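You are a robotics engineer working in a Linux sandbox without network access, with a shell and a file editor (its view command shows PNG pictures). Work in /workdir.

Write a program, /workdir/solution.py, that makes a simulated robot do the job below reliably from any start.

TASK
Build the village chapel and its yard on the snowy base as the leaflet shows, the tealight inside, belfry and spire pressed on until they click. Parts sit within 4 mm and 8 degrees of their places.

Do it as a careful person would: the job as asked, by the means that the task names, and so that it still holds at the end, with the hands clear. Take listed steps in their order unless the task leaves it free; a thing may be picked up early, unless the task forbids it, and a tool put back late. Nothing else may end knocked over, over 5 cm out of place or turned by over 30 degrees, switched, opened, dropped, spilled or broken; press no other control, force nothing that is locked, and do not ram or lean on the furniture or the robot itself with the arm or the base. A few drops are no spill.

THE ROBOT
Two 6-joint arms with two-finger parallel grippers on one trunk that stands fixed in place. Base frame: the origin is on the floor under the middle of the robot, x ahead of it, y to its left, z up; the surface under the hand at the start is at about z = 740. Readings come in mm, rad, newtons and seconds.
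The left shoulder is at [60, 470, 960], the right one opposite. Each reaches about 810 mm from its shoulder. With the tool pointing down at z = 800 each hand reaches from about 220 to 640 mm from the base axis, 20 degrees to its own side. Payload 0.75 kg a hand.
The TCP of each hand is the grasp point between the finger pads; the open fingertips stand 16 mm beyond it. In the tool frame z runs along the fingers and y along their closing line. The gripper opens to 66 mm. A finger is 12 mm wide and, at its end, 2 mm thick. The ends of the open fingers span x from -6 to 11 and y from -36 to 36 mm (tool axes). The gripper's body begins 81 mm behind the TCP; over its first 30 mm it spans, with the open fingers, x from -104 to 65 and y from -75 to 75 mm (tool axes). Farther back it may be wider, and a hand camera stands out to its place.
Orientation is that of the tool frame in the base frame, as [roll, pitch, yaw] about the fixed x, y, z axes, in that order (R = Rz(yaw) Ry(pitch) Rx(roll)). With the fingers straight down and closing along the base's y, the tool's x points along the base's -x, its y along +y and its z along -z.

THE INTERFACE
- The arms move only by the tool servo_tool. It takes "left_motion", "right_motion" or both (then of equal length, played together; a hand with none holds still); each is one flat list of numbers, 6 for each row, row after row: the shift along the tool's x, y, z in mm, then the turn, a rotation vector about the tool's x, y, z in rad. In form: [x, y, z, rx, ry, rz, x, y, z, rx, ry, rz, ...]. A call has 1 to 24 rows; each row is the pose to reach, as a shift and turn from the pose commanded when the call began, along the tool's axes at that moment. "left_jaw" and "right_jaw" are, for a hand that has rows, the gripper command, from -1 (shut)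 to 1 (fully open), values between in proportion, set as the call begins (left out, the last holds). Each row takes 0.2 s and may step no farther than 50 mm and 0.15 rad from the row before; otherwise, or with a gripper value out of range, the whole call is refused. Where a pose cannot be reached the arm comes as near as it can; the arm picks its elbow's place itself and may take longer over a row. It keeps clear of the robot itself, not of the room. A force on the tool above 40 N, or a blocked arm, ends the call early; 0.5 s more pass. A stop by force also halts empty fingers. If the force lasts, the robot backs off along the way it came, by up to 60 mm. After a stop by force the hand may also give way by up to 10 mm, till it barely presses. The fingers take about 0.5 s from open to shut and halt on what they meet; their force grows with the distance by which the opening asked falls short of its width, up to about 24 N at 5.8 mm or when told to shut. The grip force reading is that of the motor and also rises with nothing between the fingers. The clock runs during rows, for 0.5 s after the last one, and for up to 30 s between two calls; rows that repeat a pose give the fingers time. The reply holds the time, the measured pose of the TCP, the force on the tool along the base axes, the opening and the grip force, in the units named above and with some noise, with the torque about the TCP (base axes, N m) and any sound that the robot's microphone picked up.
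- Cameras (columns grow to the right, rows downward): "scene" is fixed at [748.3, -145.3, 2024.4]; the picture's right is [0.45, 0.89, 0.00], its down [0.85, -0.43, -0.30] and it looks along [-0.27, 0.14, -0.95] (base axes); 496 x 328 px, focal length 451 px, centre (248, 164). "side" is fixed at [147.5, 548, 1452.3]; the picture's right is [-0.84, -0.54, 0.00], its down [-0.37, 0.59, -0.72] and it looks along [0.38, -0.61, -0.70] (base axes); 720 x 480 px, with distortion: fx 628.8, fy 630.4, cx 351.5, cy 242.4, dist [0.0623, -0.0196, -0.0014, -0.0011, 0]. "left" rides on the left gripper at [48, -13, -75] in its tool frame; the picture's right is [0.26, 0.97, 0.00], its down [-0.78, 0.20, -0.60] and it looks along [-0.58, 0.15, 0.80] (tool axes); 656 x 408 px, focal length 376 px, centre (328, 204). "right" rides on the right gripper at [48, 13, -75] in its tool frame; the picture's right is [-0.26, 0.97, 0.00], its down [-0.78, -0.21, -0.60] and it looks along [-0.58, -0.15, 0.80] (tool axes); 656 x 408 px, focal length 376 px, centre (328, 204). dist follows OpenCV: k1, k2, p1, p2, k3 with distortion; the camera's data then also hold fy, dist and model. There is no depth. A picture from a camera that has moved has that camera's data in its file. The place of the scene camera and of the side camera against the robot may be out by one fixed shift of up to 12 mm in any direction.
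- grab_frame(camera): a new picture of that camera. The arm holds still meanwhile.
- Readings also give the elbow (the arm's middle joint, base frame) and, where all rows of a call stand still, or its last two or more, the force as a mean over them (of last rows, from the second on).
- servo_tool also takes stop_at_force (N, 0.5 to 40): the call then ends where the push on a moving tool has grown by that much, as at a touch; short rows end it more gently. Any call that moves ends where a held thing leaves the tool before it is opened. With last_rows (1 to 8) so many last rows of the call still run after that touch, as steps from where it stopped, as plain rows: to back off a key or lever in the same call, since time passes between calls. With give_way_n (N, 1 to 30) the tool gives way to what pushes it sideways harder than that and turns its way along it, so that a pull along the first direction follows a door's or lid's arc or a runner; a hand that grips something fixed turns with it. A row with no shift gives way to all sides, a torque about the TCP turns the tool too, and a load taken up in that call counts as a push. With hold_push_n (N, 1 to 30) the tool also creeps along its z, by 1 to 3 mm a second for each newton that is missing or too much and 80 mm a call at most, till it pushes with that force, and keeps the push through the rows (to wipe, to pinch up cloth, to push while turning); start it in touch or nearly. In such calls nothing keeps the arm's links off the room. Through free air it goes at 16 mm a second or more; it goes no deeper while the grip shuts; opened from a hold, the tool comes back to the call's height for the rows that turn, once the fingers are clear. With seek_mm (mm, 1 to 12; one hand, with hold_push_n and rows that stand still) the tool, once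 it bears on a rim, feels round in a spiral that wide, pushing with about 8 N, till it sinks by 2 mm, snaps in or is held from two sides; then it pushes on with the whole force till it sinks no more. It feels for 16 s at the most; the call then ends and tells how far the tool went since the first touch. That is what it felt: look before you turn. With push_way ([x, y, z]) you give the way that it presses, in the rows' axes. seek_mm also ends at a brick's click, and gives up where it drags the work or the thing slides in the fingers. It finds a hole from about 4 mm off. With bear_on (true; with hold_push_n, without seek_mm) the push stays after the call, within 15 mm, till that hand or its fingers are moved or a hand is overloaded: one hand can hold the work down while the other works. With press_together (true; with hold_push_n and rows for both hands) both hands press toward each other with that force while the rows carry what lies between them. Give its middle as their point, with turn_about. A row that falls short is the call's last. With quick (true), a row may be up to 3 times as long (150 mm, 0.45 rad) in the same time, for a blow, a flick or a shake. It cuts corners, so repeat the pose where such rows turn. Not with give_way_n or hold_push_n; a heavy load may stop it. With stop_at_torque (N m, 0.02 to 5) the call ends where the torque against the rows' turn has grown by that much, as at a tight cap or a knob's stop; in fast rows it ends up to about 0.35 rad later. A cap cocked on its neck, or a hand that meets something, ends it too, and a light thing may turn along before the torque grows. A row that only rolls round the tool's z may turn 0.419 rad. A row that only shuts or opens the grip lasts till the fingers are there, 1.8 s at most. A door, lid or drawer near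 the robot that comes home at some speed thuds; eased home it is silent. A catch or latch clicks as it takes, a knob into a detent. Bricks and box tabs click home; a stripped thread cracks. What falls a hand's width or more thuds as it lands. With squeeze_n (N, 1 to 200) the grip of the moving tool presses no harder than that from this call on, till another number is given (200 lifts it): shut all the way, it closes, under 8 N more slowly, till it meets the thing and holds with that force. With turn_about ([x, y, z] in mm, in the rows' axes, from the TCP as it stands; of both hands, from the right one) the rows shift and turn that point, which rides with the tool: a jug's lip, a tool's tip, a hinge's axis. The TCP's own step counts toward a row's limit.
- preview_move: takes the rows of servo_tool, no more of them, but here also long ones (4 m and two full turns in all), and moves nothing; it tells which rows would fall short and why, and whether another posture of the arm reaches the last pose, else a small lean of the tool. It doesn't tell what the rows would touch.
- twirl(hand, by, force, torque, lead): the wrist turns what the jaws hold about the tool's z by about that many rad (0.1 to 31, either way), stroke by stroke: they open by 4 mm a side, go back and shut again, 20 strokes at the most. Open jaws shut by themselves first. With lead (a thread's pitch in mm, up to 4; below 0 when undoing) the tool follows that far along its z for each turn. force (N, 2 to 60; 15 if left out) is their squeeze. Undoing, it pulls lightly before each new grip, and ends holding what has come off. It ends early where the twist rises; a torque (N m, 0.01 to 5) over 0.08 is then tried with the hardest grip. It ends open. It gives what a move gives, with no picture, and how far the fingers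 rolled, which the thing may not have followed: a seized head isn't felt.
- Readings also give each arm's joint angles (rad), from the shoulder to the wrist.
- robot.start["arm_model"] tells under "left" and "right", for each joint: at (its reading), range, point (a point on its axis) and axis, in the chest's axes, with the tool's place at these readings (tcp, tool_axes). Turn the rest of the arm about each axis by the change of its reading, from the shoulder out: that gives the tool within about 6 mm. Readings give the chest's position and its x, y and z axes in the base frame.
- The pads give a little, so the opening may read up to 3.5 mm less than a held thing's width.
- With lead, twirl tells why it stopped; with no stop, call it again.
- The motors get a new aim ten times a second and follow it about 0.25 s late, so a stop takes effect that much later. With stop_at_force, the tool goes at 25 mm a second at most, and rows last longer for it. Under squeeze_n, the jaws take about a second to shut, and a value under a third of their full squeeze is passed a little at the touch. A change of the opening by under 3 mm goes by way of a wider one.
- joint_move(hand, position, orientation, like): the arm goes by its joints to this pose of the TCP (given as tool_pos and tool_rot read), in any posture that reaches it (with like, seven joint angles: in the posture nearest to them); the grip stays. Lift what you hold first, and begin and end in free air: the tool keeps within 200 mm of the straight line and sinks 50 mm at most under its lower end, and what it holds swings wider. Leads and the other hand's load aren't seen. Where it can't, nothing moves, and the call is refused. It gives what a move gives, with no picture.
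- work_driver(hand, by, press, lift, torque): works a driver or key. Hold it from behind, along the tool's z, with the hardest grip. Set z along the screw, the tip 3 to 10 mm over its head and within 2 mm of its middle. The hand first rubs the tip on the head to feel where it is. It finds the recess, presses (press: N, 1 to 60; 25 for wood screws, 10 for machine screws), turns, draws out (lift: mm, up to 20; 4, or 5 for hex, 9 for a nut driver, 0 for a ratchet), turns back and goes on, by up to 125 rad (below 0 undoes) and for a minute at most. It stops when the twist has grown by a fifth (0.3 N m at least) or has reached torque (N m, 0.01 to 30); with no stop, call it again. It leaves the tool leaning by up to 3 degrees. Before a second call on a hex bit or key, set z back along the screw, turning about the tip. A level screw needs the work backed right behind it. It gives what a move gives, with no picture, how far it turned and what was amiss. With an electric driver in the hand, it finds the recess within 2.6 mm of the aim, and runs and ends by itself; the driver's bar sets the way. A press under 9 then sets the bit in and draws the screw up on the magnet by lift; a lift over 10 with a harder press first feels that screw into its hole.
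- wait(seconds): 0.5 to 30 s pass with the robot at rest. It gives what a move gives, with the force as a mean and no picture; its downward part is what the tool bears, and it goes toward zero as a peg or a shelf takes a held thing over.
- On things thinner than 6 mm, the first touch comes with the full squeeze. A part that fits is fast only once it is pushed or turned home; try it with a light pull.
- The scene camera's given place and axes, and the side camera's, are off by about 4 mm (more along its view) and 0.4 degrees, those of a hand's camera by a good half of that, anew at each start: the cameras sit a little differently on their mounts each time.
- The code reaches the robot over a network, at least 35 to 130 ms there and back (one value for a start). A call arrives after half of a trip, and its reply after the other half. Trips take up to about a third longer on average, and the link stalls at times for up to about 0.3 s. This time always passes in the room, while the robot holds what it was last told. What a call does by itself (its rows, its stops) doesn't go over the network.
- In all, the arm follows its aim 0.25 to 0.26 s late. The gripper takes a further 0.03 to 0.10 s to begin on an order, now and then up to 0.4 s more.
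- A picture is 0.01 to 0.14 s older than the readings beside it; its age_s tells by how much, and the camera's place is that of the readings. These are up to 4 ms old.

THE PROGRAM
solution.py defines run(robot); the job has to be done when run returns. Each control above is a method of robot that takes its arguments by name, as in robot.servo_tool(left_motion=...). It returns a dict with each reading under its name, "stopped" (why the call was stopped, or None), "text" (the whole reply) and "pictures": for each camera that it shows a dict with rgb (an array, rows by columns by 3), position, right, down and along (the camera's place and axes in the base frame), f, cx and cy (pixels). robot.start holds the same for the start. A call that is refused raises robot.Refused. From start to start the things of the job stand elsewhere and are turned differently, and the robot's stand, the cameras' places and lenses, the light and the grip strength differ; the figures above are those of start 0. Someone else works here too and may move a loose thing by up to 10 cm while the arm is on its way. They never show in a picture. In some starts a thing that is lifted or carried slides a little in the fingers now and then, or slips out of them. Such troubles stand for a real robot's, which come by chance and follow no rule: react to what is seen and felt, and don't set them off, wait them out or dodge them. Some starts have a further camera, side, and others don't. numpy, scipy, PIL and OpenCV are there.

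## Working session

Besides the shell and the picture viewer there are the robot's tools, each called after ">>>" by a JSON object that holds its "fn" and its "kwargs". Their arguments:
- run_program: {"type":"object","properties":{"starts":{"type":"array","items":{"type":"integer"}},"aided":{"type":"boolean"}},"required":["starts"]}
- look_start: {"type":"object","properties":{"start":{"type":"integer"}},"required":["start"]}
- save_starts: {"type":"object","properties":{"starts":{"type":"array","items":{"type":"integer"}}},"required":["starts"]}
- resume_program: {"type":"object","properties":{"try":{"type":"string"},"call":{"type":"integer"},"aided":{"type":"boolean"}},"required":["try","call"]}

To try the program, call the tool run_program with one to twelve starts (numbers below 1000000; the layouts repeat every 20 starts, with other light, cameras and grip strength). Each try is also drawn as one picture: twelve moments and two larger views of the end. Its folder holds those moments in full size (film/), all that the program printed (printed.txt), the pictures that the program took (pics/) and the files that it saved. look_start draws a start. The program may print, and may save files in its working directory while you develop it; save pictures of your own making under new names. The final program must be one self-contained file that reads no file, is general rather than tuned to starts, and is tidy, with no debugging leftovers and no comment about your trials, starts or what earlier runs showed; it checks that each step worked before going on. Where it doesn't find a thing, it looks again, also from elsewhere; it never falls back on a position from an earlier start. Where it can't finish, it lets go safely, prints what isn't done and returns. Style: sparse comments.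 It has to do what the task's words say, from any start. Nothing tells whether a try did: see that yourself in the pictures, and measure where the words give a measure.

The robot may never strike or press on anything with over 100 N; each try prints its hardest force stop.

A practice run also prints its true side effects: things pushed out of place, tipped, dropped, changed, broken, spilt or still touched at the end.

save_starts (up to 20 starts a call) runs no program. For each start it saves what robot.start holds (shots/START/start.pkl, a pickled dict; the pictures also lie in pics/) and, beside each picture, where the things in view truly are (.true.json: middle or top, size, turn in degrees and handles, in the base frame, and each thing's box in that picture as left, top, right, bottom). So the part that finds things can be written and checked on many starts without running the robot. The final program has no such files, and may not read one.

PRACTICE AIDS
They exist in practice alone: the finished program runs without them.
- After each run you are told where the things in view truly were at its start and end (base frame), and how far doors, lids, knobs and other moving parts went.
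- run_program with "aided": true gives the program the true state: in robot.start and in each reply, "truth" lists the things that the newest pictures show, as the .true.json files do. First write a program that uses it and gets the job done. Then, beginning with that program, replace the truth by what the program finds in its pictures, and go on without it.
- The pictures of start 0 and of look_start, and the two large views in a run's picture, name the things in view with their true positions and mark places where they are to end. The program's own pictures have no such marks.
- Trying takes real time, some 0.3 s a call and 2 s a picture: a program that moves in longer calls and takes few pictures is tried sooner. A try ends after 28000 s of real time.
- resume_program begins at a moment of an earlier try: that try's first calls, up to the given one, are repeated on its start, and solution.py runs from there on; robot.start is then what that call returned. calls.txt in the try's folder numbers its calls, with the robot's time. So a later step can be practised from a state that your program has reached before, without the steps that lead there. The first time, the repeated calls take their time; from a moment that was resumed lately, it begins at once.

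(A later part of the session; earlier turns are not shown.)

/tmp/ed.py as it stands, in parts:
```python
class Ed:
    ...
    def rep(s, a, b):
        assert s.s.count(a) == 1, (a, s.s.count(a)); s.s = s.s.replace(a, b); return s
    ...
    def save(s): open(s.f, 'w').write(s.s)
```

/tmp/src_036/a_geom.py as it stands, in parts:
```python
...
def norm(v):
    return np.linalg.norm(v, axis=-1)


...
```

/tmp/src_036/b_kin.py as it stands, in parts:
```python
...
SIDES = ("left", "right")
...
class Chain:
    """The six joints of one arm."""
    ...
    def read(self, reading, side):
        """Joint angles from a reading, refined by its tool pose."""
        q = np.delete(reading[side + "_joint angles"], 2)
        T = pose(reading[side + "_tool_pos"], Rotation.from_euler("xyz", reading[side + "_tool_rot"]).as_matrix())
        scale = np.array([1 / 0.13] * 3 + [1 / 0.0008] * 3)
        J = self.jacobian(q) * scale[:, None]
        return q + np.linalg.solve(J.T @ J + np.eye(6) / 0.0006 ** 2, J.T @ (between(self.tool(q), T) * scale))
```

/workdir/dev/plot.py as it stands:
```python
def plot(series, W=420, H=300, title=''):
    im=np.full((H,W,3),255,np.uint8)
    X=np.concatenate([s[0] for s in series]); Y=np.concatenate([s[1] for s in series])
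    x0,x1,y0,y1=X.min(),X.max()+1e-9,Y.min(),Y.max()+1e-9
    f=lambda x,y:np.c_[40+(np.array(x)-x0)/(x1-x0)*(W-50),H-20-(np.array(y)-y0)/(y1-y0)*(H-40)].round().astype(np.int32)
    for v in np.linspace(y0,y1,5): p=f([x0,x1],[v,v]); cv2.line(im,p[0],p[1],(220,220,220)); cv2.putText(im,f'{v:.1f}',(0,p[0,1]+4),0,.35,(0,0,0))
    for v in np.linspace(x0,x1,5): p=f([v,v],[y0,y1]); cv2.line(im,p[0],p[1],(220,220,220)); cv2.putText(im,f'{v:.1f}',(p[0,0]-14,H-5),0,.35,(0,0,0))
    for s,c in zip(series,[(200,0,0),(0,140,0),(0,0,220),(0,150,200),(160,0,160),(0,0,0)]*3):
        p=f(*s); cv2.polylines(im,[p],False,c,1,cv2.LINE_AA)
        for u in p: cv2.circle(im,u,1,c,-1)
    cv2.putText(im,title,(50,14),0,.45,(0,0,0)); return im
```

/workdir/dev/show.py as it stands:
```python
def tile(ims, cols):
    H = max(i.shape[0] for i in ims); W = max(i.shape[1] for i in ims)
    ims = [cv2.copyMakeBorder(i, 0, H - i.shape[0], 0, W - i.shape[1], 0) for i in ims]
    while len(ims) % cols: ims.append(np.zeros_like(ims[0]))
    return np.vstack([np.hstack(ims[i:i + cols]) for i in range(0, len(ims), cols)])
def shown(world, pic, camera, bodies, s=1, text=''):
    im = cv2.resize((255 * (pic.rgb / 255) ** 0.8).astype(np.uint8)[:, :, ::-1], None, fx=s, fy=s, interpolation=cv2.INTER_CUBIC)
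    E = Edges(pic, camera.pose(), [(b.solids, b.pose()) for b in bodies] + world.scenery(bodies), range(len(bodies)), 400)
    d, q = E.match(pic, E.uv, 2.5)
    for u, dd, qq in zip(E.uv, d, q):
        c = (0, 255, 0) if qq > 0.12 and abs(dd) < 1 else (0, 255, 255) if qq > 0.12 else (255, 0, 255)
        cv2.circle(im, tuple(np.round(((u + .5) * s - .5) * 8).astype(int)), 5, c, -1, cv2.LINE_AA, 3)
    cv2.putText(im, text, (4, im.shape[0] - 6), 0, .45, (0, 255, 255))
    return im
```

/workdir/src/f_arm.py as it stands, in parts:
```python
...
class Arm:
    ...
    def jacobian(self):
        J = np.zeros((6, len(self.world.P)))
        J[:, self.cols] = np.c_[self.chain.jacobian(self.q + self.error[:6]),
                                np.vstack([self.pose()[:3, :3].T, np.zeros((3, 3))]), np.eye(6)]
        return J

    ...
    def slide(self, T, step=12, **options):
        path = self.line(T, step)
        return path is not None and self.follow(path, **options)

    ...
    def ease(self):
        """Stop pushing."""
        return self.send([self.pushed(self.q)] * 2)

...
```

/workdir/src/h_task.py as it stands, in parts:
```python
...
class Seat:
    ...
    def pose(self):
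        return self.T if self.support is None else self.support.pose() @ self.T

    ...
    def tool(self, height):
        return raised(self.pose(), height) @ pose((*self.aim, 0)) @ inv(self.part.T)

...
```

```bash
cd /workdir && cat > dev/t21.py <<'EOF'
exec(open('dev/env.py').read())
run,lo,hi=sys.argv[1],int(sys.argv[2]),int(sys.argv[3])
for r in pickle.load(open(f'runs/{run}/sent.pkl','rb')):
    if lo<=r['n']<=hi:
        ch=Chain(r['side']); k=[0,1,2,4]
        print(r['n'],r['side'][0],len(r['cs']),'dc',((r['cs'][-1]-r['c0'])[k]*1000).round(0),'dq',((r['q']-r['q0'])[k]*1000).round(0),'c-q',((r['cs'][-1]-r['q'])[k]*1000).round(0),'p',ch.tool(r['q'])[:3,3].round(1),'F',r['F'][:3].round(0))
EOF
python dev/t21.py 037_start69 278 312
```

```text
278 r 4 dc [ -0. -53.  -4.  33.] dq [  0. -30.  -2.  30.] c-q [  1. -48.  -2.  -1.] p [ 425.5 -226.6  781.4] F [ 0.  0. -2.]
279 r 6 dc [  0. -46. -11.  44.] dq [  1. -54.  -2.  40.] c-q [  1. -41. -11.   3.] p [ 426.3 -225.4  806.1] F [ 0. -1. -2.]
280 r 9 dc [  125.   336. -1049.   199.] dq [  130.   304. -1066.   212.] c-q [ -4.  -9.   6. -11.] p [490.1  12.3 945.2] F [-0.  0.  2.]
282 r 4 dc [ -5. -66.  83. -76.] dq [ -9. -25. 102. -85.] c-q [ -0. -50. -12.  -1.] p [493.1   9.3 929.7] F [ 7. 10.  2.]
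284 l 5 dc [ 322. 1327. -834. -161.] dq [ 321. 1318. -832. -160.] c-q [  0. -14.   0.  -5.] p [537.4  54.6 920.1] F [-7.  3.  1.]
286 r 2 dc [  7.  51.  -6. -12.] dq [  9.   7.  -0. -12.] c-q [ -2.   1. -25.   2.] p [490.7  13.6 928.1] F [-5. -7. -1.]
289 r 2 dc [-7.  3. 13. -4.] dq [-0.  8.  1. -2.] c-q [ -8.  -4. -12.  -1.] p [490.8  13.5 922.8] F [-3. -4. -0.]
290 r 3 dc [ -1. -25.  26. -21.] dq [ -5.   1.  27. -25.] c-q [ -4. -29. -14.   3.] p [492.7  11.2 914. ] F [5. 7. 1.]
292 r 3 dc [  2.   2.  36. -37.] dq [  0.  -1.  11. -20.] c-q [ -2. -26.  10. -15.] p [494.2  12.  911.9] F [3. 3. 2.]
293 r 3 dc [  1. -32.  22. -15.] dq [ -1.  -1.  13. -10.] c-q [ -0. -57.  20. -20.] p [493.8  11.6 908.5] F [7. 9. 1.]
294 r 2 dc [ -2.  29. -33.  18.] dq [ -1.  -3.   8. -12.] c-q [ -1. -25. -21.  10.] p [494.9  11.7 908.5] F [5. 7. 4.]
296 r 2 dc [  7. -47.  52. -31.] dq [  4. -18.  35. -18.] c-q [  1. -54.  -3.  -3.] p [492.2  10.7 908.5] F [ 6.  8. -1.]
297 r 2 dc [ -3.  26. -10.   2.] dq [-1. -1.  1. -6.] c-q [ -1. -27. -14.   4.] p [493.1  11.  908.9] F [0. 0. 0.]
299 r 2 dc [  4. -35.  28. -17.] dq [ 1. -3.  7. -5.] c-q [  2. -60.   6.  -8.] p [493.1  10.5 908.8] F [ 6. 10. -0.]
300 r 2 dc [ -4.  32. -19.   7.] dq [ -1.  -1. -11.   3.] c-q [ -1. -27.  -2.  -5.] p [494.7  11.3 913.1] F [-3. -4. -2.]
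302 r 2 dc [  6. -44.  32. -15.] dq [  1.  -4.  19. -10.] c-q [  4. -67.  12. -11.] p [493.6  10.  909.8] F [ 7.  9. -1.]
303 r 2 dc [ -6.  39. -25.   9.] dq [ -4.  -0. -19.   6.] c-q [  1. -28.   6.  -8.] p [496.7  10.7 916.5] F [-5. -6. -2.]
305 r 4 dc [ -4.  -0. -19.   6.] dq [ -2.   0. -21.   9.] c-q [  0. -28.   8. -11.] p [498.9  11.7 923.4] F [-4. -5. -1.]
306 r 5 dc [  -2.   30. -137.  115.] dq [  -1.   17. -130.  111.] c-q [ -1. -15.   1.  -8.] p [500.1  12.6 953. ] F [-6. -8. -2.]
310 l 9 dc [ -323. -1330.   842.   161.] dq [ -320. -1321.   840.   164.] c-q [ -5. -26.  -2.  -1.] p [ 385.6  436.1 1151.7] F [ 4. -2.  2.]
311 r 9 dc [-323. -185.  535.  575.] dq [-320. -163.  550.  555.] c-q [ -3. -41.  -6.   9.] p [ 410.3 -213.3  885.4] F [ 5.  3. -2.]
```

```bash
cd /workdir && cat > dev/t22.py <<'EOF'
exec(open('dev/env.py').read())
ch={s:Chain(s) for s in SIDES}
S={}
for d in sorted(glob.glob('runs/03[367]_*')):
    L=open(d+'/log.txt').read()
    contact={int(n)-k for n in re.findall(r'\[(\d+) \d+s\] seat',L) for k in (0,)}|{int(n)+1 for n in re.findall(r'\[(\d+) \d+s\] peck',L)}
    for r in pickle.load(open(d+'/sent.pkl','rb')):
        cs=np.vstack([r['c0'],r['cs']]); dq=r['q']-r['q0']; j=2
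        st=np.diff(cs[:,j]); st=st[abs(st)>1e-6]
        g=norm(np.linalg.pinv(ch[r['side']].jacobian(r['q']))[j,:3])
        if len(st) and abs(dq[j])>0.006 and (np.sign(st[-4:])==np.sign(dq[j])).all() and r['n'] not in contact:
            S.setdefault((d,r['side']),[]).append((r['n'],r['t'],np.sign(dq[j]),g*1000,1000*(cs[-1,j]-r['q'][j]),*r['q']))
P=[]
for k,v in S.items():
    v=np.array(v); h=(v[v[:,2]>0,4].mean()-v[v[:,2]<0,4].mean())/2; e=v[:,4]-h*v[:,2]; e-=e.mean(); S[k]=np.c_[v,e]
    for i in range(len(v)):
        for j in range(i+1,min(i+12,len(v))):
            P.append((v[j,1]-v[i,1],v[j,0]-v[i,0],(v[i,3]+v[j,3])/2,norm(v[i,5:]-v[j,5:]),e[i],e[j],v[i,2]*v[j,2]))
P=np.array(P); A=np.vstack(list(S.values()))
for lo,hi in ((3,4),(4,5),(5,7),(7,10),(10,20)):
    k=(A[:,3]>lo)&(A[:,3]<hi); print('mrad/mm',lo,hi,k.sum(),'mean',A[k,-1].mean().round(1),'sd',A[k,-1].std().round(1),'half',(A[k,-1]*A[k,2]).mean().round(1))
for lo,hi in ((0,1.5),(1.5,2.5),(2.5,4),(4,7),(7,12),(12,25),(25,60)):
    k=(P[:,0]>lo)&(P[:,0]<hi)&(P[:,3]<0.35)&(P[:,2]>6)
    if k.sum()>5: print('dt',lo,hi,k.sum(),'sd of diff mm',((P[k,4]-P[k,5])/P[k,2]).std().round(2),'corr',np.corrcoef(P[k,4],P[k,5])[0,1].round(2))
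k=(P[:,0]<12)&(P[:,3]>0.6); print('far apart',np.corrcoef(P[k,4],P[k,5])[0,1].round(2))
EOF
python dev/t22.py
```

```text
mrad/mm 3 4 29 mean 1.6 sd 3.9 half 0.7
mrad/mm 4 5 718 mean 1.1 sd 3.8 half 0.5
mrad/mm 5 7 2235 mean 0.0 sd 5.2 half 0.7
mrad/mm 7 10 989 mean -0.7 sd 6.8 half 0.4
mrad/mm 10 20 1672 mean -0.2 sd 10.1 half -1.2
dt 0 1.5 471 sd of diff mm 0.88 corr 0.35
dt 1.5 2.5 434 sd of diff mm 0.9 corr 0.36
dt 2.5 4 392 sd of diff mm 1.06 corr 0.24
dt 4 7 971 sd of diff mm 1.06 corr 0.1
dt 7 12 1251 sd of diff mm 1.04 corr 0.15
dt 12 25 1087 sd of diff mm 1.17 corr 0.02
dt 25 60 477 sd of diff mm 1.23 corr -0.08
far apart 0.03
```

```bash
cd /workdir; ls; ls src dev | head -80; wc -l src/*.py; cat src/f_arm.py
```

```text
dev
pics
runs
shots
solution.py
src
start0
view
dev:
arm0.py
arm1.py
ba.pkl
ba2.pkl
clean_030.py
crop.py
dump.py
e1.py
e2.py
eA.py
ed.py
env.py
env0.py
f1.py
f2.py
f3.py
final.py
holds.py
hooks.py
kin.py
m1.py
m2.py
m3.py
m4.py
mk.sh
model0.py
mont.py
ov.py
paints.py
plot.py
r1.py
r2.py
raw.py
scans.py
shares.py
show.py
sim.py
slides.py
sum.py
t1.py
t10.py
t11.py
t12.py
t13.py
t14.py
t15.py
t16.py
t17.py
t18.py
t19.py
t2.py
t20.py
t21.py
t22.py
t3.py
t4.py
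t5.py
t6.py
t7.py
t8.py
t9.py
viz.py
x0.py
x1.py
x2.py
x3.py
xd.py
xe.py
xh.py
xl.py

src:
a_geom.py
b_kin.py
c_cam.py
d_parts.py
e_world.py
f_arm.py
g_plan.py
  267 src/a_geom.py
   64 src/b_kin.py
  193 src/c_cam.py
  147 src/d_parts.py
  295 src/e_world.py
  199 src/f_arm.py
  216 src/g_plan.py
  606 src/h_task.py
 1987 total


# ---------------------------------------------------------------- arms

ARM_DOUBT = np.r_[0.02, 0.02, 0.025, 0.05, 0.045, 0.05, 7, 7, 4]
SLACK = spread(0.5, 0.5, 0.5, 0.12, 0.12, 0.12)
SAG = np.array([0, -23.6, -6.0, 0, 0, 0]) / 1000
PLAY = np.array([3.0, 20.5, 7.5, 2.5, 3.5, 4.0]) / 1000
JITTER = spread(0.45, 0.45, 0.45, 0.16, 0.16, 0.16)
OPEN = 66.0


def limb_frame(a, b, side):
    z = (b - a) / norm(b - a)
    return pose(a, np.array([np.cross(side, z), side, z]).T)


class Arm:
    """One arm: where it truly is, and how to bring it somewhere in spite of its friction."""

    def __init__(self, world, robot, side):
        self.world, self.robot, self.side, self.chain = world, robot, side, Chain(side)
        world.arms[side] = self
        self.cols = world.allot(self, 15)
        self.error = np.zeros(15)  # joint offsets, shift of the shoulder, slack at the tool
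        world.P[self.cols, self.cols] = np.diag(np.r_[ARM_DOUBT, SLACK] ** 2)
        mount = turn(EZ, 15 * self.chain.sign) @ pose((50, 0, -75)) @ turn(EY, -37) @ turn(EZ, 90)
        self.camera = Frame(world, "camera", self, mount, spread(2.2, 2.2, 2.2, 0.25, 0.25, 0.25))
        self.fingers, self.palm = [Finger(self, 1), Finger(self, -1)], palm_hulls(self.chain.sign)
        self.clouds = [np.vstack([h.cloud(step) for h, step in hulls]) for hulls in (
            zip(FINGERS[0], (4.5, 8)), [(h, 14) for h in self.palm], [(LIMBS[0], 35)], [(LIMBS[1], 25)])]
        self.q = self.chain.read(robot.start, side)
        self.command, self.grip, self.caution = self.q.copy(), None, 45
        self.friction = np.r_[SAG, PLAY]  # middles and half widths of the joints' dead bands
        self.friction_doubt = np.diag(np.r_[0.002, 0.008, 0.008, 0.002, 0.003, 0.002, 0.2 * PLAY] ** 2)
        self.sample = Picture(robot.start["pictures"][side])
        self.note(robot.start)

    def known(self):
        return True

    def state(self):
        return self.error

    def correct(self, state, d):
        self.error, self.now = state + d, None

    def pose(self, q=None):
        if q is not None:
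            return pose(self.error[6:9]) @ nudge(self.chain.tool(q + self.error[:6]), self.error[9:])
        if self.now is None:
            self.now = self.pose(self.q)
        return self.now

    def jacobian(self):
        J = np.zeros((6, len(self.world.P)))
        J[:, self.cols] = np.c_[self.chain.jacobian(self.q + self.error[:6]),
                                np.vstack([self.pose()[:3, :3].T, np.zeros((3, 3))]), np.eye(6)]
        return J

    def solve(self, T, near=None):
        """The readings at which the tool is truly at T, or None."""
        q = self.chain.solve(pose(-self.error[6:9]) @ T @ inv(nudge(np.eye(4), self.error[9:])), near)
        if q is None:
            return None
        within = np.clip(q - self.error[:6], Q_LOW, Q_HIGH)
        return within if norm(within + self.error[:6] - q) < 0.012 else None

    def links(self, q):
        _, points, axes = self.chain.joints(q + self.error[:6])
        points = points + self.error[6:9]
        return limb_frame(points[1], points[2], axes[1]), limb_frame(points[2], points[4], axes[2])

    def limbs(self):
        return [(self.palm, self.pose())] + [([h], T) for h, T in zip(LIMBS, self.links(self.q))]

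    def other(self):
        return self.world.arms[SIDES[self.side == "left"]]

    def note(self, reading):
        q = self.chain.read(reading, self.side)
        keep = min(0.975, np.exp(-norm(q - self.q) / 0.5))
        k = slice(self.cols.start + 9, self.cols.stop)
        self.world.P[k] *= keep
        self.world.P[:, k] *= keep
        self.world.P[k, k] += np.diag((1 - keep ** 2) * SLACK ** 2)
        self.error = self.error * np.r_[np.ones(9), np.full(6, keep)]
        self.q, self.now = q, None
        self.gap = reading[self.side + "_finger_gap"]

    def heard(self, reply):
        for arm in self.world.arms.values():
            arm.note(reply)
        self.reply = reply
        self.world.sounds += str(reply.get("heard", ""))

    def anchor(self):
        """Make the commanded pose a known one."""
        T = self.chain.tool(self.pushed(self.q))
        reply = self.robot.joint_move(hand=self.side, position=T[:3, 3].tolist(),
                                      orientation=Rotation.from_matrix(T[:3, :3]).as_euler("xyz").tolist(),
                                      like=np.insert(self.q, 2, 0).tolist())
        self.command = self.pushed(self.q)
        self.heard(reply)

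    def send(self, commands, jaw=None, **options):
        """Command these joint angles in turn; False if the robot stopped short."""
        rows = []
        for a, b in zip([self.command] + commands, commands):
            pace = np.array([self.chain.jacobian(a + (b - a) * s) @ (b - a) for s in np.linspace(0, 1, 5)])
            n = int(max(norm(pace[:, :3]).max() / 45, norm(pace[:, 3:]).max() / 0.13, abs(b - a).max() / 0.2)) + 1
            rows += [a + (b - a) * (i + 1) / n for i in range(n)]
        if jaw is not None:
            options[self.side + "_jaw"] = float(np.clip(jaw / 33 - 1, -1, 1))
        for i in range(0, len(rows), 24):
            T = self.chain.tool(self.command)
            motion = np.ravel([between(T, self.chain.tool(q)) for q in rows[i:i + 24]])
            self.heard(self.robot.servo_tool(**{self.side + "_motion": motion.tolist()}, **options))
            self.command = rows[i:i + 24][-1]
            if self.reply["stopped"]:
                self.command = self.q.copy()
                self.friction_doubt[:6, :6] += np.eye(6) * 0.01 ** 2
                return False
        return True

    def pushed(self, q, ways=0):
        """The command that brings the joints to q as they turn these ways; the shoulder's band grows with the reach."""
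        reach = norm(self.chain.joints(q)[1][4, :2] - self.chain.shoulder[:2]) - 450
        middle, half = self.friction.reshape(2, 6) + np.outer([-0.062, 0.028], np.eye(6)[1]) * reach / 1000
        return q + middle + ways * half

    def jitter(self):
        """Covariance of the scatter in the motors' aims."""
        A = np.linalg.pinv(self.chain.jacobian(self.q)) * JITTER
        return A @ A.T + np.eye(6) * 0.0007 ** 2

    def aims(self, path):
        """Commands that take the joints along a path, and how far each turns in its last direction."""
        least, last, run, commands = 0.4 * np.sqrt(np.diag(self.jitter())), self.q, np.zeros(6), []
        for q in path:
            turns = abs(q - last) > least
            run = np.where(turns, q - last + run * (run * (q - last) > 0), run)
            last = np.where(turns, q, last)
            commands.append(self.pushed(q, np.sign(run)))
        return commands, run

    def follow(self, path, free=True, **options):
        before, (commands, run) = self.q, self.aims(path)
        if not self.send(commands + commands[-1:], **options):
            return False
        moved = min(norm(self.q - before), 0.6)
        self.friction_doubt[:6, :6] += np.diag((0.0002 + moved * np.array([2, 9, 12, 3, 4, 3]) / 1000) ** 2)
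        self.friction_doubt[:6, :6] += 0.02 * self.jitter()
        k = np.flatnonzero(abs(run) > 1.3 * np.sqrt(np.diag(self.jitter())))
        if free and len(k):
            H, P = np.c_[np.eye(6), np.diag(np.sign(run))][k], self.friction_doubt
            gain = P @ H.T @ np.linalg.inv(H @ P @ H.T + self.jitter()[np.ix_(k, k)])
            self.friction = self.friction + gain @ (path[-1] - self.q)[k]
            self.friction[6:] = np.clip(self.friction[6:], 0.3 * PLAY, 1.8 * PLAY)
            self.friction_doubt = P - gain @ H @ P
        return True

    def line(self, T, step, start=None):
        """Readings along the straight way to T, or None."""
        start = self.pose() if start is None else start
        d = between(start, T)
        n = int(max(norm(d[:3]) / step, norm(d[3:]) / (step / 250))) + 1
        path = [self.q]
        for i in range(n):
            path.append(self.solve(nudge(start, d * (i + 1) / n), path[-1]))
            if path[-1] is None:
                return None
        return path[1:]

    def slide(self, T, step=12, **options):
        path = self.line(T, step)
        return path is not None and self.follow(path, **options)

    def settle(self, T, within=0.7, tries=3, point=np.zeros(3)):
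        """Bring the tool to T, till a point of it is that near to where it should be."""
        for _ in range(tries):
            d = between(self.pose(), T)
            if norm(d[:3] + np.cross(d[3:], point)) < within and norm(d[3:]) < within / 80:
                return True
            if not self.slide(T):
                return False
        return True

    def ease(self):
        """Stop pushing."""
        return self.send([self.pushed(self.q)] * 2)

    def set_jaw(self, gap, **options):
        return self.send([self.pushed(self.q)] * 4, jaw=gap, **options)

    def picture(self):
        reply = self.robot.grab_frame(camera=self.side)
        self.world.sounds += str(reply.get("heard", ""))
        return Picture(reply["pictures"][self.side])
```

```bash
cd /workdir; sed -n 1,420p src/h_task.py
```

```text
# ---------------------------------------------------------------- the job

AREAS = {  # where to search first, and among which headings
    "base": (((380, 620), (-150, 120)), np.arange(-114, -65, 4)),
    "rack": (((360, 560), (90, 290)), np.arange(-110, -69, 4)),
    "strip": (((240, 450), (-160, 80)), np.arange(-118, -61, 4)),
    "roof": (((380, 680), (-320, -120)), np.arange(-120, -59, 7.5)),
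    "leaflet": (((630, 780), (-150, 200)), np.arange(-110, -69, 4))}
LOOSE = ("tealight", "belfry", "spire")
SPOTS = [(380, -215), (500, -215), (330, -100), (330, 60), (420, 190), (560, -120), (540, 170)]
CHAPEL = ["tealight", "door gable", "window gable", "wall 1", "wall 2", "roof", "belfry", "spire"]
YARD = ["tree 1", "tree 2", "tall tree", "lantern", "snowman", "fence 1", "fence 2", "fence 3", "fence 4"]
NEARBY = lattice(*[np.linspace(-2.4, 2.4, 13)] * 2)


class Stuck(Exception):
    """A step can't be done."""


class Lost(Exception):
    """A part isn't where it was believed to be."""


class Seat:
    """A place for a part on a support (None: the table), and where to aim at it."""

    def __init__(self, part, support, T):
        self.part, self.support, self.T = part, support, T
        how, final = HANDLING[part.kind], support is part.world[SUPPORTS.get(part.name, "base")]
        self.levels, self.rise = (how.levels, how.rise) if final else ((TAB,) * bool(support), TAB)
        self.clicks = final and part.name in SUPPORTS
        self.ground = support if support and not support.parent else part.world["base"]
        self.bodies = list(dict.fromkeys([part, support or self.ground, self.ground]))
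        self.aim_afresh()

    def turned(self, angle):
        return Seat(self.part, self.support, self.T @ turn(EZ, angle))

    def pose(self):
        return self.T if self.support is None else self.support.pose() @ self.T

    def offset(self):
        return between(self.pose(), self.part.pose())

    def height(self):
        """How far the part's foot is over the seat; if it leans much, its higher end."""
        foot = self.part.corners()[self.part.corners()[:, 2] < 1]
        over = (apply(self.part.pose(), foot) - apply(self.pose(), foot))[:, 2]
        return max(over.mean(), over.max() - 1.2)

    def holds(self):
        """Whether the part sits in it."""
        d = self.offset()
        return norm(d[:3]) < 3 and norm(d[3:]) < 6 * DEG

    def vacant(self):
        return all(norm((body.pose() - self.pose())[:3, 3]) > 8 for body in self.part.world.present())

    def tool(self, height):
        return raised(self.pose(), height) @ pose((*self.aim, 0)) @ inv(self.part.T)

    def aim_afresh(self):
        self.aim, self.drift, self.odds = np.zeros(2), np.zeros(2), np.exp(-norm(NEARBY) ** 2)

    def missed(self, at):
        """Aim at the likeliest spot that is left after a miss, allowing for the arm's drift."""
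        self.odds *= 1 - 0.5 * np.exp(-norm(NEARBY - at) ** 2 / 0.6)
        self.drift = np.clip(self.drift + 0.25 * (at - self.aim - self.drift), -1.5, 1.5)
        self.aim = NEARBY[self.odds.argmax()] - self.drift


class Builder:
    def __init__(self, robot):
        self.robot, self.world = robot, World()
        self.left, self.right = self.arms = [Arm(self.world, robot, side) for side in SIDES]
        self.scene = Frame(self.world, "scene", None, Picture(robot.start["pictures"]["scene"]).T, spread(5, 5, 7, 0.4, 0.4, 0.4))
        self.base, self.dropped = self.world["base"], set()

    # moving and looking

    def go(self, arm, q, gap=None):
        """Take an arm to a posture along a free way."""
        if q is None:
            return False
        for _ in range(3):
            room = Room(arm)
            early = gap is not None and (gap < arm.gap or room.clearance(arm.q, gap) > 10)
            way = room.route(q, max(gap, arm.gap) if early else arm.gap)
            if way is None:
                return False
            path = []
            for a, b in zip(way, way[1:]):
                far = norm(arm.pose(a)[:3, 3] - arm.pose(b)[:3, 3]) + 1
                path += [a + (b - a) * s for s in (min(15 / far, 0.3), max(1 - 30 / far, 0.5), max(1 - 10 / far, 0.8), 1)]
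            if arm.follow(path, jaw=gap if early else None) and norm(arm.pose()[:3, 3] - arm.pose(q)[:3, 3]) < 16:
                return gap is None or early or arm.set_jaw(gap)
            arm.anchor()
            self.check_hold(arm)
        return False

    def withdraw(self, arm):
        """Take an empty hand away, if need be after the other."""
        def away(a):
            return not self.world.carried_by(a) and (norm(a.q - home(a)) < 0.2 or self.go(a, home(a), OPEN))

        if not (away(arm) or away(arm.other()) and away(arm)):
            raise Stuck(f"the {arm.side} arm has no free way back")

    def look(self, arm, bodies, strictly=False):
        """Tells for each of the bodies that is in view whether it is there."""
        return self.world.register(arm.picture(), arm.camera, bodies, needed(bodies[0]) + 0.16 * strictly)

    def take_view(self, arm, bodies, point, interest=None, **options):
        """Bring an empty hand's camera to where it tells most."""
        return any(self.go(arm, q, OPEN) for q in viewpoints(arm, bodies, point, interest, **options)[:4])

    def study(self, arm, bodies, point, interest, strictly=False, **options):
        return self.look(arm, bodies, strictly) if self.take_view(arm, bodies, point, interest, **options) else {}

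    # finding things

    def spot(self, pic, camera, body, box, yaws, enough=0.55):
        """Search a picture for a thing that stands on the table."""
        score, T = self.world.scan(pic, camera, body, box, yaws, 0, 1.5 if camera is self.scene else 2)
        LOG("spot", body.name, score, None if T is None else T[:3, 3])
        return score > 0.08 and self.adopt(pic, camera, body, [T], spread(8, 8, 0.2, 0.05, 0.05, 3 * (len(yaws) > 1)), enough)

    def spot_fallen(self, pic, camera, part, box):
        """Search a picture for a part that may lie any way and on anything."""
        pic.discount(camera.pose(), self.world.scenery([part]))
        found = [self.world.scan(pic, camera, part, box, np.arange(0, 360, 7.5) if tilt else self.headings(part), tilt, 2)
                 for tilt in HANDLING[part.kind].rests]
        pic.maps.clear()
        LOG("spot fallen", part.name, [(round(float(s), 2), T[:3, 3].round()) for s, T in found if T is not None])
        poses = [raised(T, 10) for score, T in found if score > 0.06]
        return poses and self.adopt(pic, camera, part, poses, spread(9, 9, 9, 5, 5, 3 * (part.kind == "roof")), 0.5)

    def adopt(self, pic, camera, body, poses, sd, enough):
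        """Move a body to the best of some poses, if the picture bears that out."""
        kept = body.parent, body.T
        body.put(None, poses[0], sd)
        if poses[1:]:
            self.world.reconsider(pic, camera, [body], poses[1:], 0)
        if self.world.register(pic, camera, [body], enough).get(body):
            return True
        body.put(*kept, spread(3, 3, 0.2, 0.05, 0.05, 1))
        return False

    def search(self, bodies, spots, fallen=False):
        """Look down on some spots of the table till the things are found."""
        for x, y in spots:
            arm = self.left if y > 0 else self.right
            self.withdraw(arm.other())
            if self.take_view(arm, [], np.array([x, y, TABLE_Z]), distances=(330, 380), heights=(75, 85)):
                pic, box = arm.picture(), ((x - 130, x + 130), (y - 120, y + 120))
                bodies = [b for b in bodies if not (self.spot_fallen(pic, arm.camera, b, box) if fallen
                                                    else self.spot(pic, arm.camera, b, box, self.headings(b)))]
            if not bodies:
                return True
        return False

    def headings(self, body):
        if body.name == "roof":
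            return np.arange(-180, 0, 7.5)
        return np.arange(-134, -45, 4) if body.name in AREAS else (0,)

    def search_again(self, body, fallen=False):
        here = body.pose()[:2, 3] if body.known() else np.mean(AREAS[body.name][0], 1) if body.name in AREAS else SPOTS[0]
        spots = [here] + sorted(SPOTS, key=lambda s: norm(np.subtract(s, here)))
        standing = not (fallen or body.name in self.dropped)
        if not (standing and self.search([body], spots) or body.name in PLACES and self.search([body], spots, True)):
            raise Stuck(f"the {body.kind} can't be found")

    def survey(self):
        """Find everything, and learn how the arms truly lie against their readings."""
        world = self.world
        for arm in self.arms:
            world.register(arm.sample, arm.camera, arm.fingers)
            arm.anchor()
            arm.follow([home(arm)])
        pic = Picture(self.robot.grab_frame(camera="scene")["pictures"]["scene"])
        for name, (box, yaws) in AREAS.items():
            self.spot(pic, self.scene, world[name], box, yaws, 0.4)
        if not self.base.known():
            self.search_again(self.base)
        for arm, board in ((self.left, "rack"), (self.right, "strip")):
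            interest = np.eye(len(world.P))[arm.cols][:9] * np.r_[np.full(6, 300), 1, 1, 1][:, None]
            bodies = [b for b in (self.base, world[board], world["roof"]) if b.known()]
            for far in (380, 300, 260, 220):
                seen = self.study(arm, bodies, self.base.pose()[:3, 3], interest, distances=(far,), heights=(40, 60, 80))
                if seen.get(self.base):
                    arm.caution /= 2
            self.withdraw(arm)
            arm.caution = 0
        self.search([world[name] for name in LOOSE], SPOTS)
        for name in ("rack", "strip", "roof"):
            if not world[name].known():
                self.search_again(world[name])

    # bringing the base within reach

    def effort(self, shift):
        """How hard the far plates would be to set, were the base shifted by so much."""
        plates = [self.world[name] for name in CHAPEL[1:5]]
        kept, costs = [(b, b.parent, b.T) for b in plates + [self.base]], []
        self.base.T = pose(shift) @ self.base.T
        for part in plates:
            costs.append(plan_move(self.left, part.pose(), self.place(part)).cost)
            part.parent, part.T = self.base, PLACES[part.name]
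        for body, parent, T in kept:
            body.parent, body.T = parent, T
        return max(np.array(costs) - [1.6, 1.6, 3.2, 2.7])

    def best_shift(self):
        room, rim = Room(self.left, [self.base], alone=True), apply(self.base.pose(), self.base.hulls[0].cloud(8))
        rim[:, 2] = TABLE_Z + 16
        options = [(self.effort(np.zeros(3)) - 0.1, np.zeros(3))]
        for angle in np.array([12, 25, 40, 55]) * DEG:
            way, far = np.array([-np.cos(angle), np.sin(angle), 0]), 0
            while far < 42 and room.distance(rim + (far + 2) * way) > 4:
                far += 2
            options += [(max(self.effort(d * way), -0.45) + 0.003 * d, d * way) for d in (0.6 * far, far)]
        return min(options, key=lambda option: option[0])[1]

    def draw_base(self):
        """Slide the base a little nearer, by the web between slot and recess, if its far slots are hard to reach."""
        base = self.base
        goal = base.pose()[:3, 3] + self.best_shift()
        for _ in range(3):
            shift = (goal - base.pose()[:3, 3]) * [1, 1, 0]
            LOG("DRAW", shift)
            if norm(shift) < 6:
                return
            _, arm, grip, _ = self.plan(base.pose(), [(0, Seat(base, None, pose(shift) @ base.pose()))])
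            if arm is None:
                return
            self.withdraw(arm.other())
            if self.grasp(arm, base, grip):
                before, more = arm.pose(), np.zeros(3)
                for _ in range(3):
                    arm.slide(pose(shift + more) @ before, step=4, free=False)
                    short = shift - (arm.pose() - before)[:3, 3] * [1, 1, 0]
                    if short @ shift < 2.5 * norm(shift):
                        break
                    more = 0.8 * (more + short)
                arm.ease()
                base.T = pose(shift - short) @ base.T
            arm.set_jaw(grip.opening)
            arm.slide(raised(arm.pose(), 40), free=False)
            base.may_slide(2, 1.5)
            self.locate(arm, base)

    # taking a part

    def place(self, part):
        return Seat(part, self.world[SUPPORTS.get(part.name, "base")], PLACES[part.name])

    def plan(self, source, goals, limit=np.inf):
        """The easiest move to one of some goals, each given as the cost of going on from it and its seat."""
        best = Move(limit, None, None, None)
        for (onward, seat), arm in itertools.product(goals, self.arms):
            toll = 0.6 * (onward > 0)
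            move = onward + toll < best.cost and plan_move(arm, source, seat, best.cost - toll)
            if move and move.arm:
                best = move._replace(cost=max(move.cost, onward) + toll)
        return best

    def sockets(self, part):
        """Vacant seats in which a part can stand on its way."""
        alike = [name for name in STORES if kind(name) == part.kind or {name, part.name} <= set(LINED_UP)]
        seats = [Seat(part, self.world[STORES[name][0]], STORES[name][1]) for name in alike]
        seats += [Seat(part, self.base, PLACES[name]) for name in alike if part.kind == "fence" and name != part.name]
        return [seat for seat in seats if seat.vacant()]

    def clearings(self, part, tilts):
        """Seats on the bare table, one spot for each arm, in which a part can rest at these tilts."""
        room, spots = Room(self.left, [part], alone=True), lattice(np.arange(300, 600, 20), np.arange(-300, 300, 20))
        ring = np.c_[disc(0, 0, 45, 12) + disc(0, 0, 20, 6), np.full(18, TABLE_Z + 25)]
        free = np.array([room.distance(ring + [x, y, 0], 20) for x, y in spots])
        spots = [spots[np.argmax(free - 0.03 * norm(spots - [400, y]))] for y in (-220, 220)]
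        return [Seat(part, None, pose((x, y, 0)) @ turn(EZ, yaw) @ part.resting(tilt))
                for x, y in spots for tilt in tilts for yaw in range(0, 360, 60 if tilt else 360)]

    def next_move(self, part):
        """A move to the part's place, or to a stop on the way if that makes it much easier."""
        goals, rests = [(0, self.place(part))], HANDLING[part.kind].rests
        best, tiers = self.plan(part.pose(), goals), [self.sockets(part)]
        if part.pose()[2, 2] < 0.9:
            tiers = [tiers[0] or self.clearings(part, rests[:1]), self.clearings(part, [t for t in rests if t][:1])]
        for tier in tiers:
            if best.cost > 2.2 and (tier is tiers[0] or best.cost > 5):
                stops = [(self.plan(stop.pose(), goals, best.cost - 0.6).cost, stop) for stop in tier]
                stops.sort(key=lambda stop: stop[0])
                best = min(best, self.plan(part.pose(), stops, best.cost), key=lambda move: move.cost)
                goals += stops[:1]
        if best.arm is None:
            raise Stuck(f"there is no way to hold the {part.kind}")
        LOG("PLAN", part.name, best.arm.side, best.cost, getattr(best.seat.support, "name", None), best.seat.T[:3, 3], apply(best.grip.T, PAD), best.grip.width, round(180 - slant(best.grip.T)))
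        return best

    def locate(self, arm, part):
        """Take a close look at a thing, and search for it if it has gone."""
        tried = []
        for attempt in range(6):
            holder = part.parent or part
            holder.may_slide(2, 0.7)
            seen = self.study(arm, [part, holder], part.middle(), part.against(arm), avoid=tried)
            if part in seen and all(seen.values()):
                if part.kind == "belfry":
                    self.find_windows(arm, part)
                return
            tried.append(arm.q)
            if attempt % 2 == (part is not holder) and attempt < 5:
                self.search_again(holder if attempt < 3 else part, attempt > 2)
                self.withdraw(arm.other())
        raise Stuck(f"the {part.kind} can't be found")

    def find_windows(self, arm, belfry):
        pic = arm.picture()
        belfry.loosen(spread(1, 1, 0, 0, 0, 5))
        self.world.reconsider(pic, arm.camera, [belfry], [belfry.T @ turn(EZ, angle) for angle in (12, 24, 36, 48)], 0)
        self.world.register(pic, arm.camera, [belfry])

    def grasp(self, arm, part, grip):
        """Close a hand on a part; False if it isn't there."""
        holder, arm.grip = part.parent or part, grip

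        def over(height):
            return raised(part.pose() @ grip.T, height)

        if not self.go(arm, arm.solve(over(35)), grip.opening):
            raise Stuck(f"there is no free way to the {part.kind}")
        holder.may_slide(0.7, 0.2)
        if self.look(arm, [part, holder]).get(part) is False:
            return False
        arm.slide(over(12))
        arm.settle(over(9), 1.5, 2)
        arm.slide(over(0), free=False)
        self.look(arm, [part])
        arm.settle(over(0), 1.6, 2)
        arm.set_jaw(0)
        return arm.gap > max(1.8, grip.width - 8)

    def check_hold(self, arm):
        if self.world.carried_by(arm) and arm.gap < max(1.5, arm.grip.width - 12):
            raise Lost

    def lift(self, arm, origin):
        """Draw a part out of its seat; the fingers have centred it between them."""
        part, pad = origin.part, apply(arm.grip.T, PAD)
        part.attach(arm)
        part.loosen(spread(0.6, 1.2, 0.6, 1.2, 1.2, 1.2), inv(part.T) @ pose(PAD))
        row = np.zeros((1, len(self.world.P)))
        row[0, part.cols] = part.T[1, :3] @ np.c_[np.eye(3), -skew(pad)]
        self.world.measure(row, -apply(part.T, pad)[1:2], [0.35])
        start = arm.pose()
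        for height in (origin.rise + 4, origin.rise + 26):
            for _ in range(3):
                arm.slide(raised(start, height), step=5)
                self.check_hold(arm)
                if (arm.pose() - start)[2, 3] > height - 5:
                    break

    # setting it in

    def watch(self, arm, seat, eyes, shake=1.0, pivoted=False):
        """Measure a held part against its seat; what isn't met is sought farther off."""
        self.check_hold(arm)
        part, pics = seat.part, [(eye.picture(), eye.camera) for eye in eyes]
        if pivoted:
            part.loosen(spread(0.4, 0, 0.4, 0, 1.8, 0), inv(part.T) @ pose(PAD))
            guesses = [pose(PAD) @ turn(EY, angle) @ pose(-PAD) @ part.T for angle in (-11, -5, 5, 11)]
            self.world.reconsider(*pics[0], seat.bodies, guesses, 0.06)
        lost, astray = True, False
        for _ in range(3):
            part.loosen(HANDLING[part.kind].slip * shake * lost, inv(part.T) @ pose(PAD))
            seat.ground.may_slide(3 * astray, 1.2 * astray)
            seen = [self.world.register(pic, camera, seat.bodies) for pic, camera in pics]
            lost, astray = ({s[body] for s in seen if body in s} == {False} for body in (part, seat.ground))
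            if not (lost or astray):
                break
            shake = min(5 * shake, 20)
        return not astray

    def lower(self, arm, seat, heights, free=False):
        """Take a held part through these heights over its seat; gives the height that it has come to."""
        path = [q for q in (arm.solve(seat.tool(dz), arm.q) for dz in heights) if q is not None]
        if not path:
            raise Stuck(f"the place of the {seat.part.kind} is out of reach")
        arm.follow(path, free)
        self.check_hold(arm)
        return seat.height()

    def lower_to(self, arm, seat, height, free=False):
        now = seat.height()
        return self.lower(arm, seat, np.linspace(now, height, int(abs(now - height) / 5) + 2)[1:], free)

    def thread(self, arm, seat, level):
        """Get a held part past a height at which it may catch, in short pecks."""
        free, eyes = level == seat.levels[0], [arm.other(), arm]
        self.lower_to(arm, seat, level + 6, free)
        self.watch(arm, seat, eyes)
        for peck in range(12):
            self.lower(arm, seat, [level + 7] * 2 * bool(peck) + [level + 2.5], free)
            if peck % 3 == 2:
                seat.ground.may_slide(0.4, 0.15)
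                self.watch(arm, seat, eyes, pivoted=True)
            LOG("peck", peck, seat.offset() * [1, 1, 1, 57, 57, 57], seat.aim)
            before = seat.offset()[:2]
            if self.lower(arm, seat, [level, level - 3]) < level - 0.8:
                self.watch(arm, seat, eyes[:1], pivoted=True)
                if seat.height() < level - 0.8:
                    return True
            seat.missed((before + seat.offset()[:2]) / 2)
        return False

    def press(self, arm, seat):
        """Push a part home in small steps, making up for the arm's give to the side."""
```

```bash
cd /workdir; sed -n 420,606p src/h_task.py
```

```text
        """Push a part home in small steps, making up for the arm's give to the side."""
        start = seat.offset()[:2]
        for beyond in (2.5, 5, 7.5, 10, 13, 17)[:6 if seat.clicks else 3]:
            if "snap" in self.world.sounds:
                break
            height = self.lower_to(arm, seat, -beyond)
            LOG("seat", seat.offset() * [1, 1, 1, 57, 57, 57], arm.force, self.world.sounds)
            if height < 0.8 and not seat.clicks:
                break
            seat.aim = np.clip(seat.aim - 0.7 * (seat.offset()[:2] - start), -4, 4)
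        arm.ease()

    def square_roof(self, arm, seat):
        """Pressing may slide the roof along its ridge: slide it back by the part that has clicked onto it."""
        roof = self.world["roof"]
        for last in (False, False, False, True):
            roof.loosen(spread(0.2, 2.5, 0, 0, 0, 0.2))
            self.world.measure(seat.part.against(seat.support)[:2], -seat.offset()[:2], [0.5, 0.5])
            self.look(arm.other(), [roof, seat.part, self.base])
            off = (roof.T - PLACES["roof"])[1, 3]
            LOG("ROOF", off)
            if abs(off) < 1.5 or last:
                return
            arm.slide(pose(-off * self.base.pose()[:3, 1]) @ arm.pose(), free=False)
            arm.ease()

    def set_in(self, arm, seat):
        """Lower a held part into its seat and see that it is home."""
        for level in seat.levels:
            if seat.height() > level - 1 and not self.thread(arm, seat, level):
                return False
        for _ in range(0 if seat.levels else 5):
            self.lower_to(arm, seat, 8, True)
            self.watch(arm, seat, [arm.other()])
            self.lower(arm, seat, [5, 2])
            if norm(seat.offset()[:2]) < 1:
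                break
        self.press(arm, seat)
        if seat.clicks:
            return "snap" in self.world.sounds
        seat.ground.may_slide(0.8, 0.3)
        self.watch(arm, seat, [arm.other(), arm], 3, pivoted=True)
        LOG("seated", seat.offset() * [1, 1, 1, 57, 57, 57])
        return seat.height() < 3.5

    def deliver(self, arm, seat):
        """Bring a held part to a seat and set it in under the other hand's camera."""
        part, other, tried = seat.part, arm.other(), []
        if not any(self.go(arm, arm.solve(seat.tool(seat.rise + over))) for over in (25, 16, 10)):
            raise Stuck(f"there is no free way to the place of the {part.kind}")
        seat.ground.may_slide(0.5, 0.2)
        self.watch(arm, seat, [arm], 4)
        self.world.sounds = ""
        for _ in range(4):
            self.lower_to(arm, seat, seat.rise + 10, not tried)
            seat.aim_afresh()
            point = apply(seat.pose(), (0, 0, seat.rise + 15))
            self.take_view(other, seat.bodies, point, part.against(seat.support or seat.ground), avoid=tried)
            tried.append(other.q)
            if self.watch(arm, seat, [other]) and self.set_in(arm, seat):
                return
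        raise Stuck(f"the {part.kind} doesn't go in")

    def release(self, arm):
        arm.set_jaw(arm.grip.opening)
        arm.slide(raised(arm.pose(), 30), step=8)

    def let_go(self, arm, seat):
        """Leave a part in its seat; tells whether it is seen there."""
        part = seat.part
        if seat.clicks:
            self.square_roof(arm, seat)
            self.world["roof"].loosen(spread(0.2, 1, 0, 0, 0, 0.2))
        part.put(seat.support, seat.T, spread(1.2, 1.2, 1.5, 1, 1, 1) * (0.3 if seat.clicks else 1))
        seat.ground.may_slide(0.5, 0.2)
        self.release(arm)
        seen = [self.look(eye, seat.bodies, True).get(part) for eye in (arm.other(), arm)]
        LOG("PLACED", part.name, seen, seat.offset() * [1, 1, 1, 57, 57, 57])
        self.withdraw(arm.other())
        return seat.clicks or any(seen) and seat.holds() or self.confirm(seat)

    def confirm(self, seat):
        """Take fresh looks at a part that should be in its seat."""
        part, tried = seat.part, []
        arm = self.left if seat.pose()[1, 3] > self.base.pose()[1, 3] else self.right
        for eye in (arm, arm.other(), arm):
            self.withdraw(eye.other())
            part.loosen(spread(1.5, 1.5, 2.5, 3, 3, 2))
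            seat.ground.may_slide(1, 0.4)
            seen = self.study(eye, seat.bodies, part.middle(), part.against(seat.ground), True, avoid=tried).get(part)
            LOG("confirm" if seen and seat.holds() else "NOTE confirm", part.name, seen, seat.offset() * [1, 1, 1, 57, 57, 57])
            if seen and seat.holds():
                return True
            tried.append(eye.q)
        return False

    def put_back(self, arm, seat, origin):
        """Return a held part to where it was taken from."""
        arm.slide(raised(arm.pose(), np.clip(seat.rise + 16 - seat.height(), 0, seat.rise + 16)), free=False)
        self.withdraw(arm.other())
        self.deliver(arm, origin)
        self.let_go(arm, origin)

    def recover(self, arm, seats):
        """Find a part that has slipped out: in a seat that it was over, or wherever it has fallen."""
        part = seats[0].part
        part.attach(None)
        self.release(arm)
        slipped_at = part.T
        for seat in seats:
            if norm((seat.pose() - slipped_at)[:2, 3]) < 10:
                part.put(seat.support, seat.T, spread(1, 1, 1, 1, 1, 1))
                if self.confirm(seat):
                    return
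        part.put(None, slipped_at, spread(1, 1, 1, 1, 1, 1))
        self.dropped.add(part.name)
        self.search_again(part)
        self.locate(self.left if part.T[1, 3] > 0 else self.right, part)

    def carry(self, part):
        """Take a part from where it is to its place; gives the seat."""
        if not part.known():
            self.search_again(part)
        trouble = f"the {part.kind} can't be grasped"
        for _ in range(8):
            arm = self.next_move(part).arm
            self.withdraw(arm.other())
            seen_at = part.pose()[:3, 3]
            self.locate(arm, part)
            if norm(part.pose()[:3, 3] - seen_at) > 15:
                continue
            _, arm, grip, seat = self.next_move(part)
            self.withdraw(arm.other())
            origin = Seat(part, part.parent, part.T)
            try:
                if not self.grasp(arm, part, grip):
                    self.release(arm)
                    continue
                self.lift(arm, origin)
                try:
                    self.deliver(arm, seat)
                except Stuck as why:
                    trouble = str(why)
                    LOG("BACK", trouble)
                    self.put_back(arm, seat, origin)
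                    self.locate(arm, self.base)
                    continue
                if not self.let_go(arm, seat):
                    trouble = f"the {part.kind} doesn't stay in its place"
                elif norm((seat.pose() - self.place(part).pose())[:3, 3]) < 1:
                    return seat
            except Lost:
                LOG("LOST", part.name, part.pose()[:3, 3])
                trouble = f"the {part.kind} keeps slipping out of the fingers"
                self.recover(arm, [origin, seat])
        raise Stuck(trouble)

    def stand_clear(self):
        """Set down whatever is still held and take both hands away."""
        for arm in self.arms:
            for part in self.world.carried_by(arm):
                below = Room(arm).distance(apply(part.pose(), part.hulls[0].cloud(7)), 300)
                arm.slide(raised(arm.pose(), -max(below, 0)), free=False, stop_at_force=15)
                part.attach(None)
                self.release(arm)
        for arm in self.arms + self.arms:
            if norm(arm.q - home(arm)) > 0.2 and not self.go(arm, home(arm), OPEN):
                arm.slide(raised(arm.pose(), 40), free=False)


def run(robot):
    builder, todo, seats = Builder(robot), CHAPEL + YARD, {}
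    try:
        builder.survey()
        builder.draw_base()
        for name in CHAPEL + YARD:
            seats[name] = builder.carry(builder.world[name])
            todo.remove(name)
        for name in ["roof"] + YARD:
            if not builder.confirm(seats[name]):
                todo.append(name)
                builder.carry(builder.world[name])
                todo.remove(name)
        print("The chapel and its yard are built.")
    except (Stuck, robot.Refused) as why:
        print(f"Stopped, because {why}. Not in place: {', '.join(todo)}.")
    builder.stand_clear()
```

```bash
cd /workdir; cp -r src /tmp/src_037; python - <<'E'
exec(open('dev/ed.py').read())
Ed('src/h_task.py').rep("""            arm.slide(pose(-off * self.base.pose()[:3, 1]) @ arm.pose(), free=False)
            arm.ease()
""","""            arm.slide(pose(-off * self.base.pose()[:3, 1]) @ arm.pose())
""").save()
E
cat dev/mk.sh; cat dev/x0.py; cat dev/sum.py; sh dev/mk.sh dev/x0.py; python -c "import solution"; grep -h ROOF runs/03[367]_*/printed.txt | head -100 | awk '{printf "%s | ", $0} END{print ""}' | cut -c1-3000
```

```text
#!/bin/bash
# mk.sh [experiment file]
cd /workdir; cat src/*.py dev/hooks.py $1 > solution.py; python -c "import ast;ast.parse(open('solution.py').read())"
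_carry, _draw, _survey = Builder.carry, Builder.draw_base, Builder.survey
def carry(s, part):
    try: seat = _carry(s, part)
    except Stuck as e: LOG('STUCK', e); raise
    save(s, part.name.replace(' ', '_')); return seat
def draw_base(s): _draw(s); save(s, 'drawn')
def survey(s): pickle.dump(s.robot.start, open('first.pkl', 'wb')); _survey(s); save(s, 'found')
Builder.carry, Builder.draw_base, Builder.survey = carry, draw_base, survey
import sys,re,glob
for d in sorted(sum((glob.glob(f'runs/{a}*') for a in sys.argv[1:]),[]), key=lambda d:(d[:8],int(d.split('start')[1]))):
    out=[];pecks=0;flags=''
    for l in open(d+'/log.txt'):
        m=re.match(r'\[(\d+) (\d+)s\] (.*)',l)
        if not m: continue
        n,t,x=m.groups()
        if x.startswith('peck'): pecks+=1
        elif x.startswith('PLACED'):
            name=x[7:x.index('[')].strip(); seen=x[x.index('['):x.index(']')]
            seen=''.join({'True':'+','False':'-','None':'.'}[s.strip()] for s in seen[1:].split(','))
            out.append(f"{name.replace(' ','')[:4]}{name[-1] if name[-1].isdigit() else ''}:{pecks}{'' if seen=='++' else seen}"); pecks=0
        elif x.startswith(('LOST','BACK','STUCK','NOTE')): out.append(f'<{n} {x[:70]}>')
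        elif 'NOTE pivot' in x: out.append(f'<{n} pivot {x[7:34]}>')
        elif x.startswith('ROOF') and abs(float(x[5:]))>1.5: out.append(f'<{x}>')
        elif 'STOPPED' in x: out.append(f'<{n} {x.strip()[:60]}>')
        elif 'heard' in x and 'snap' not in x: out.append(f'<{n} {x.strip()[:40]}>')
        elif x.startswith('spot') and int(n)>30: out.append(f'<{n} {x[:22]}>')
    print(d[5:],f'{t}s',' '.join(out))
```

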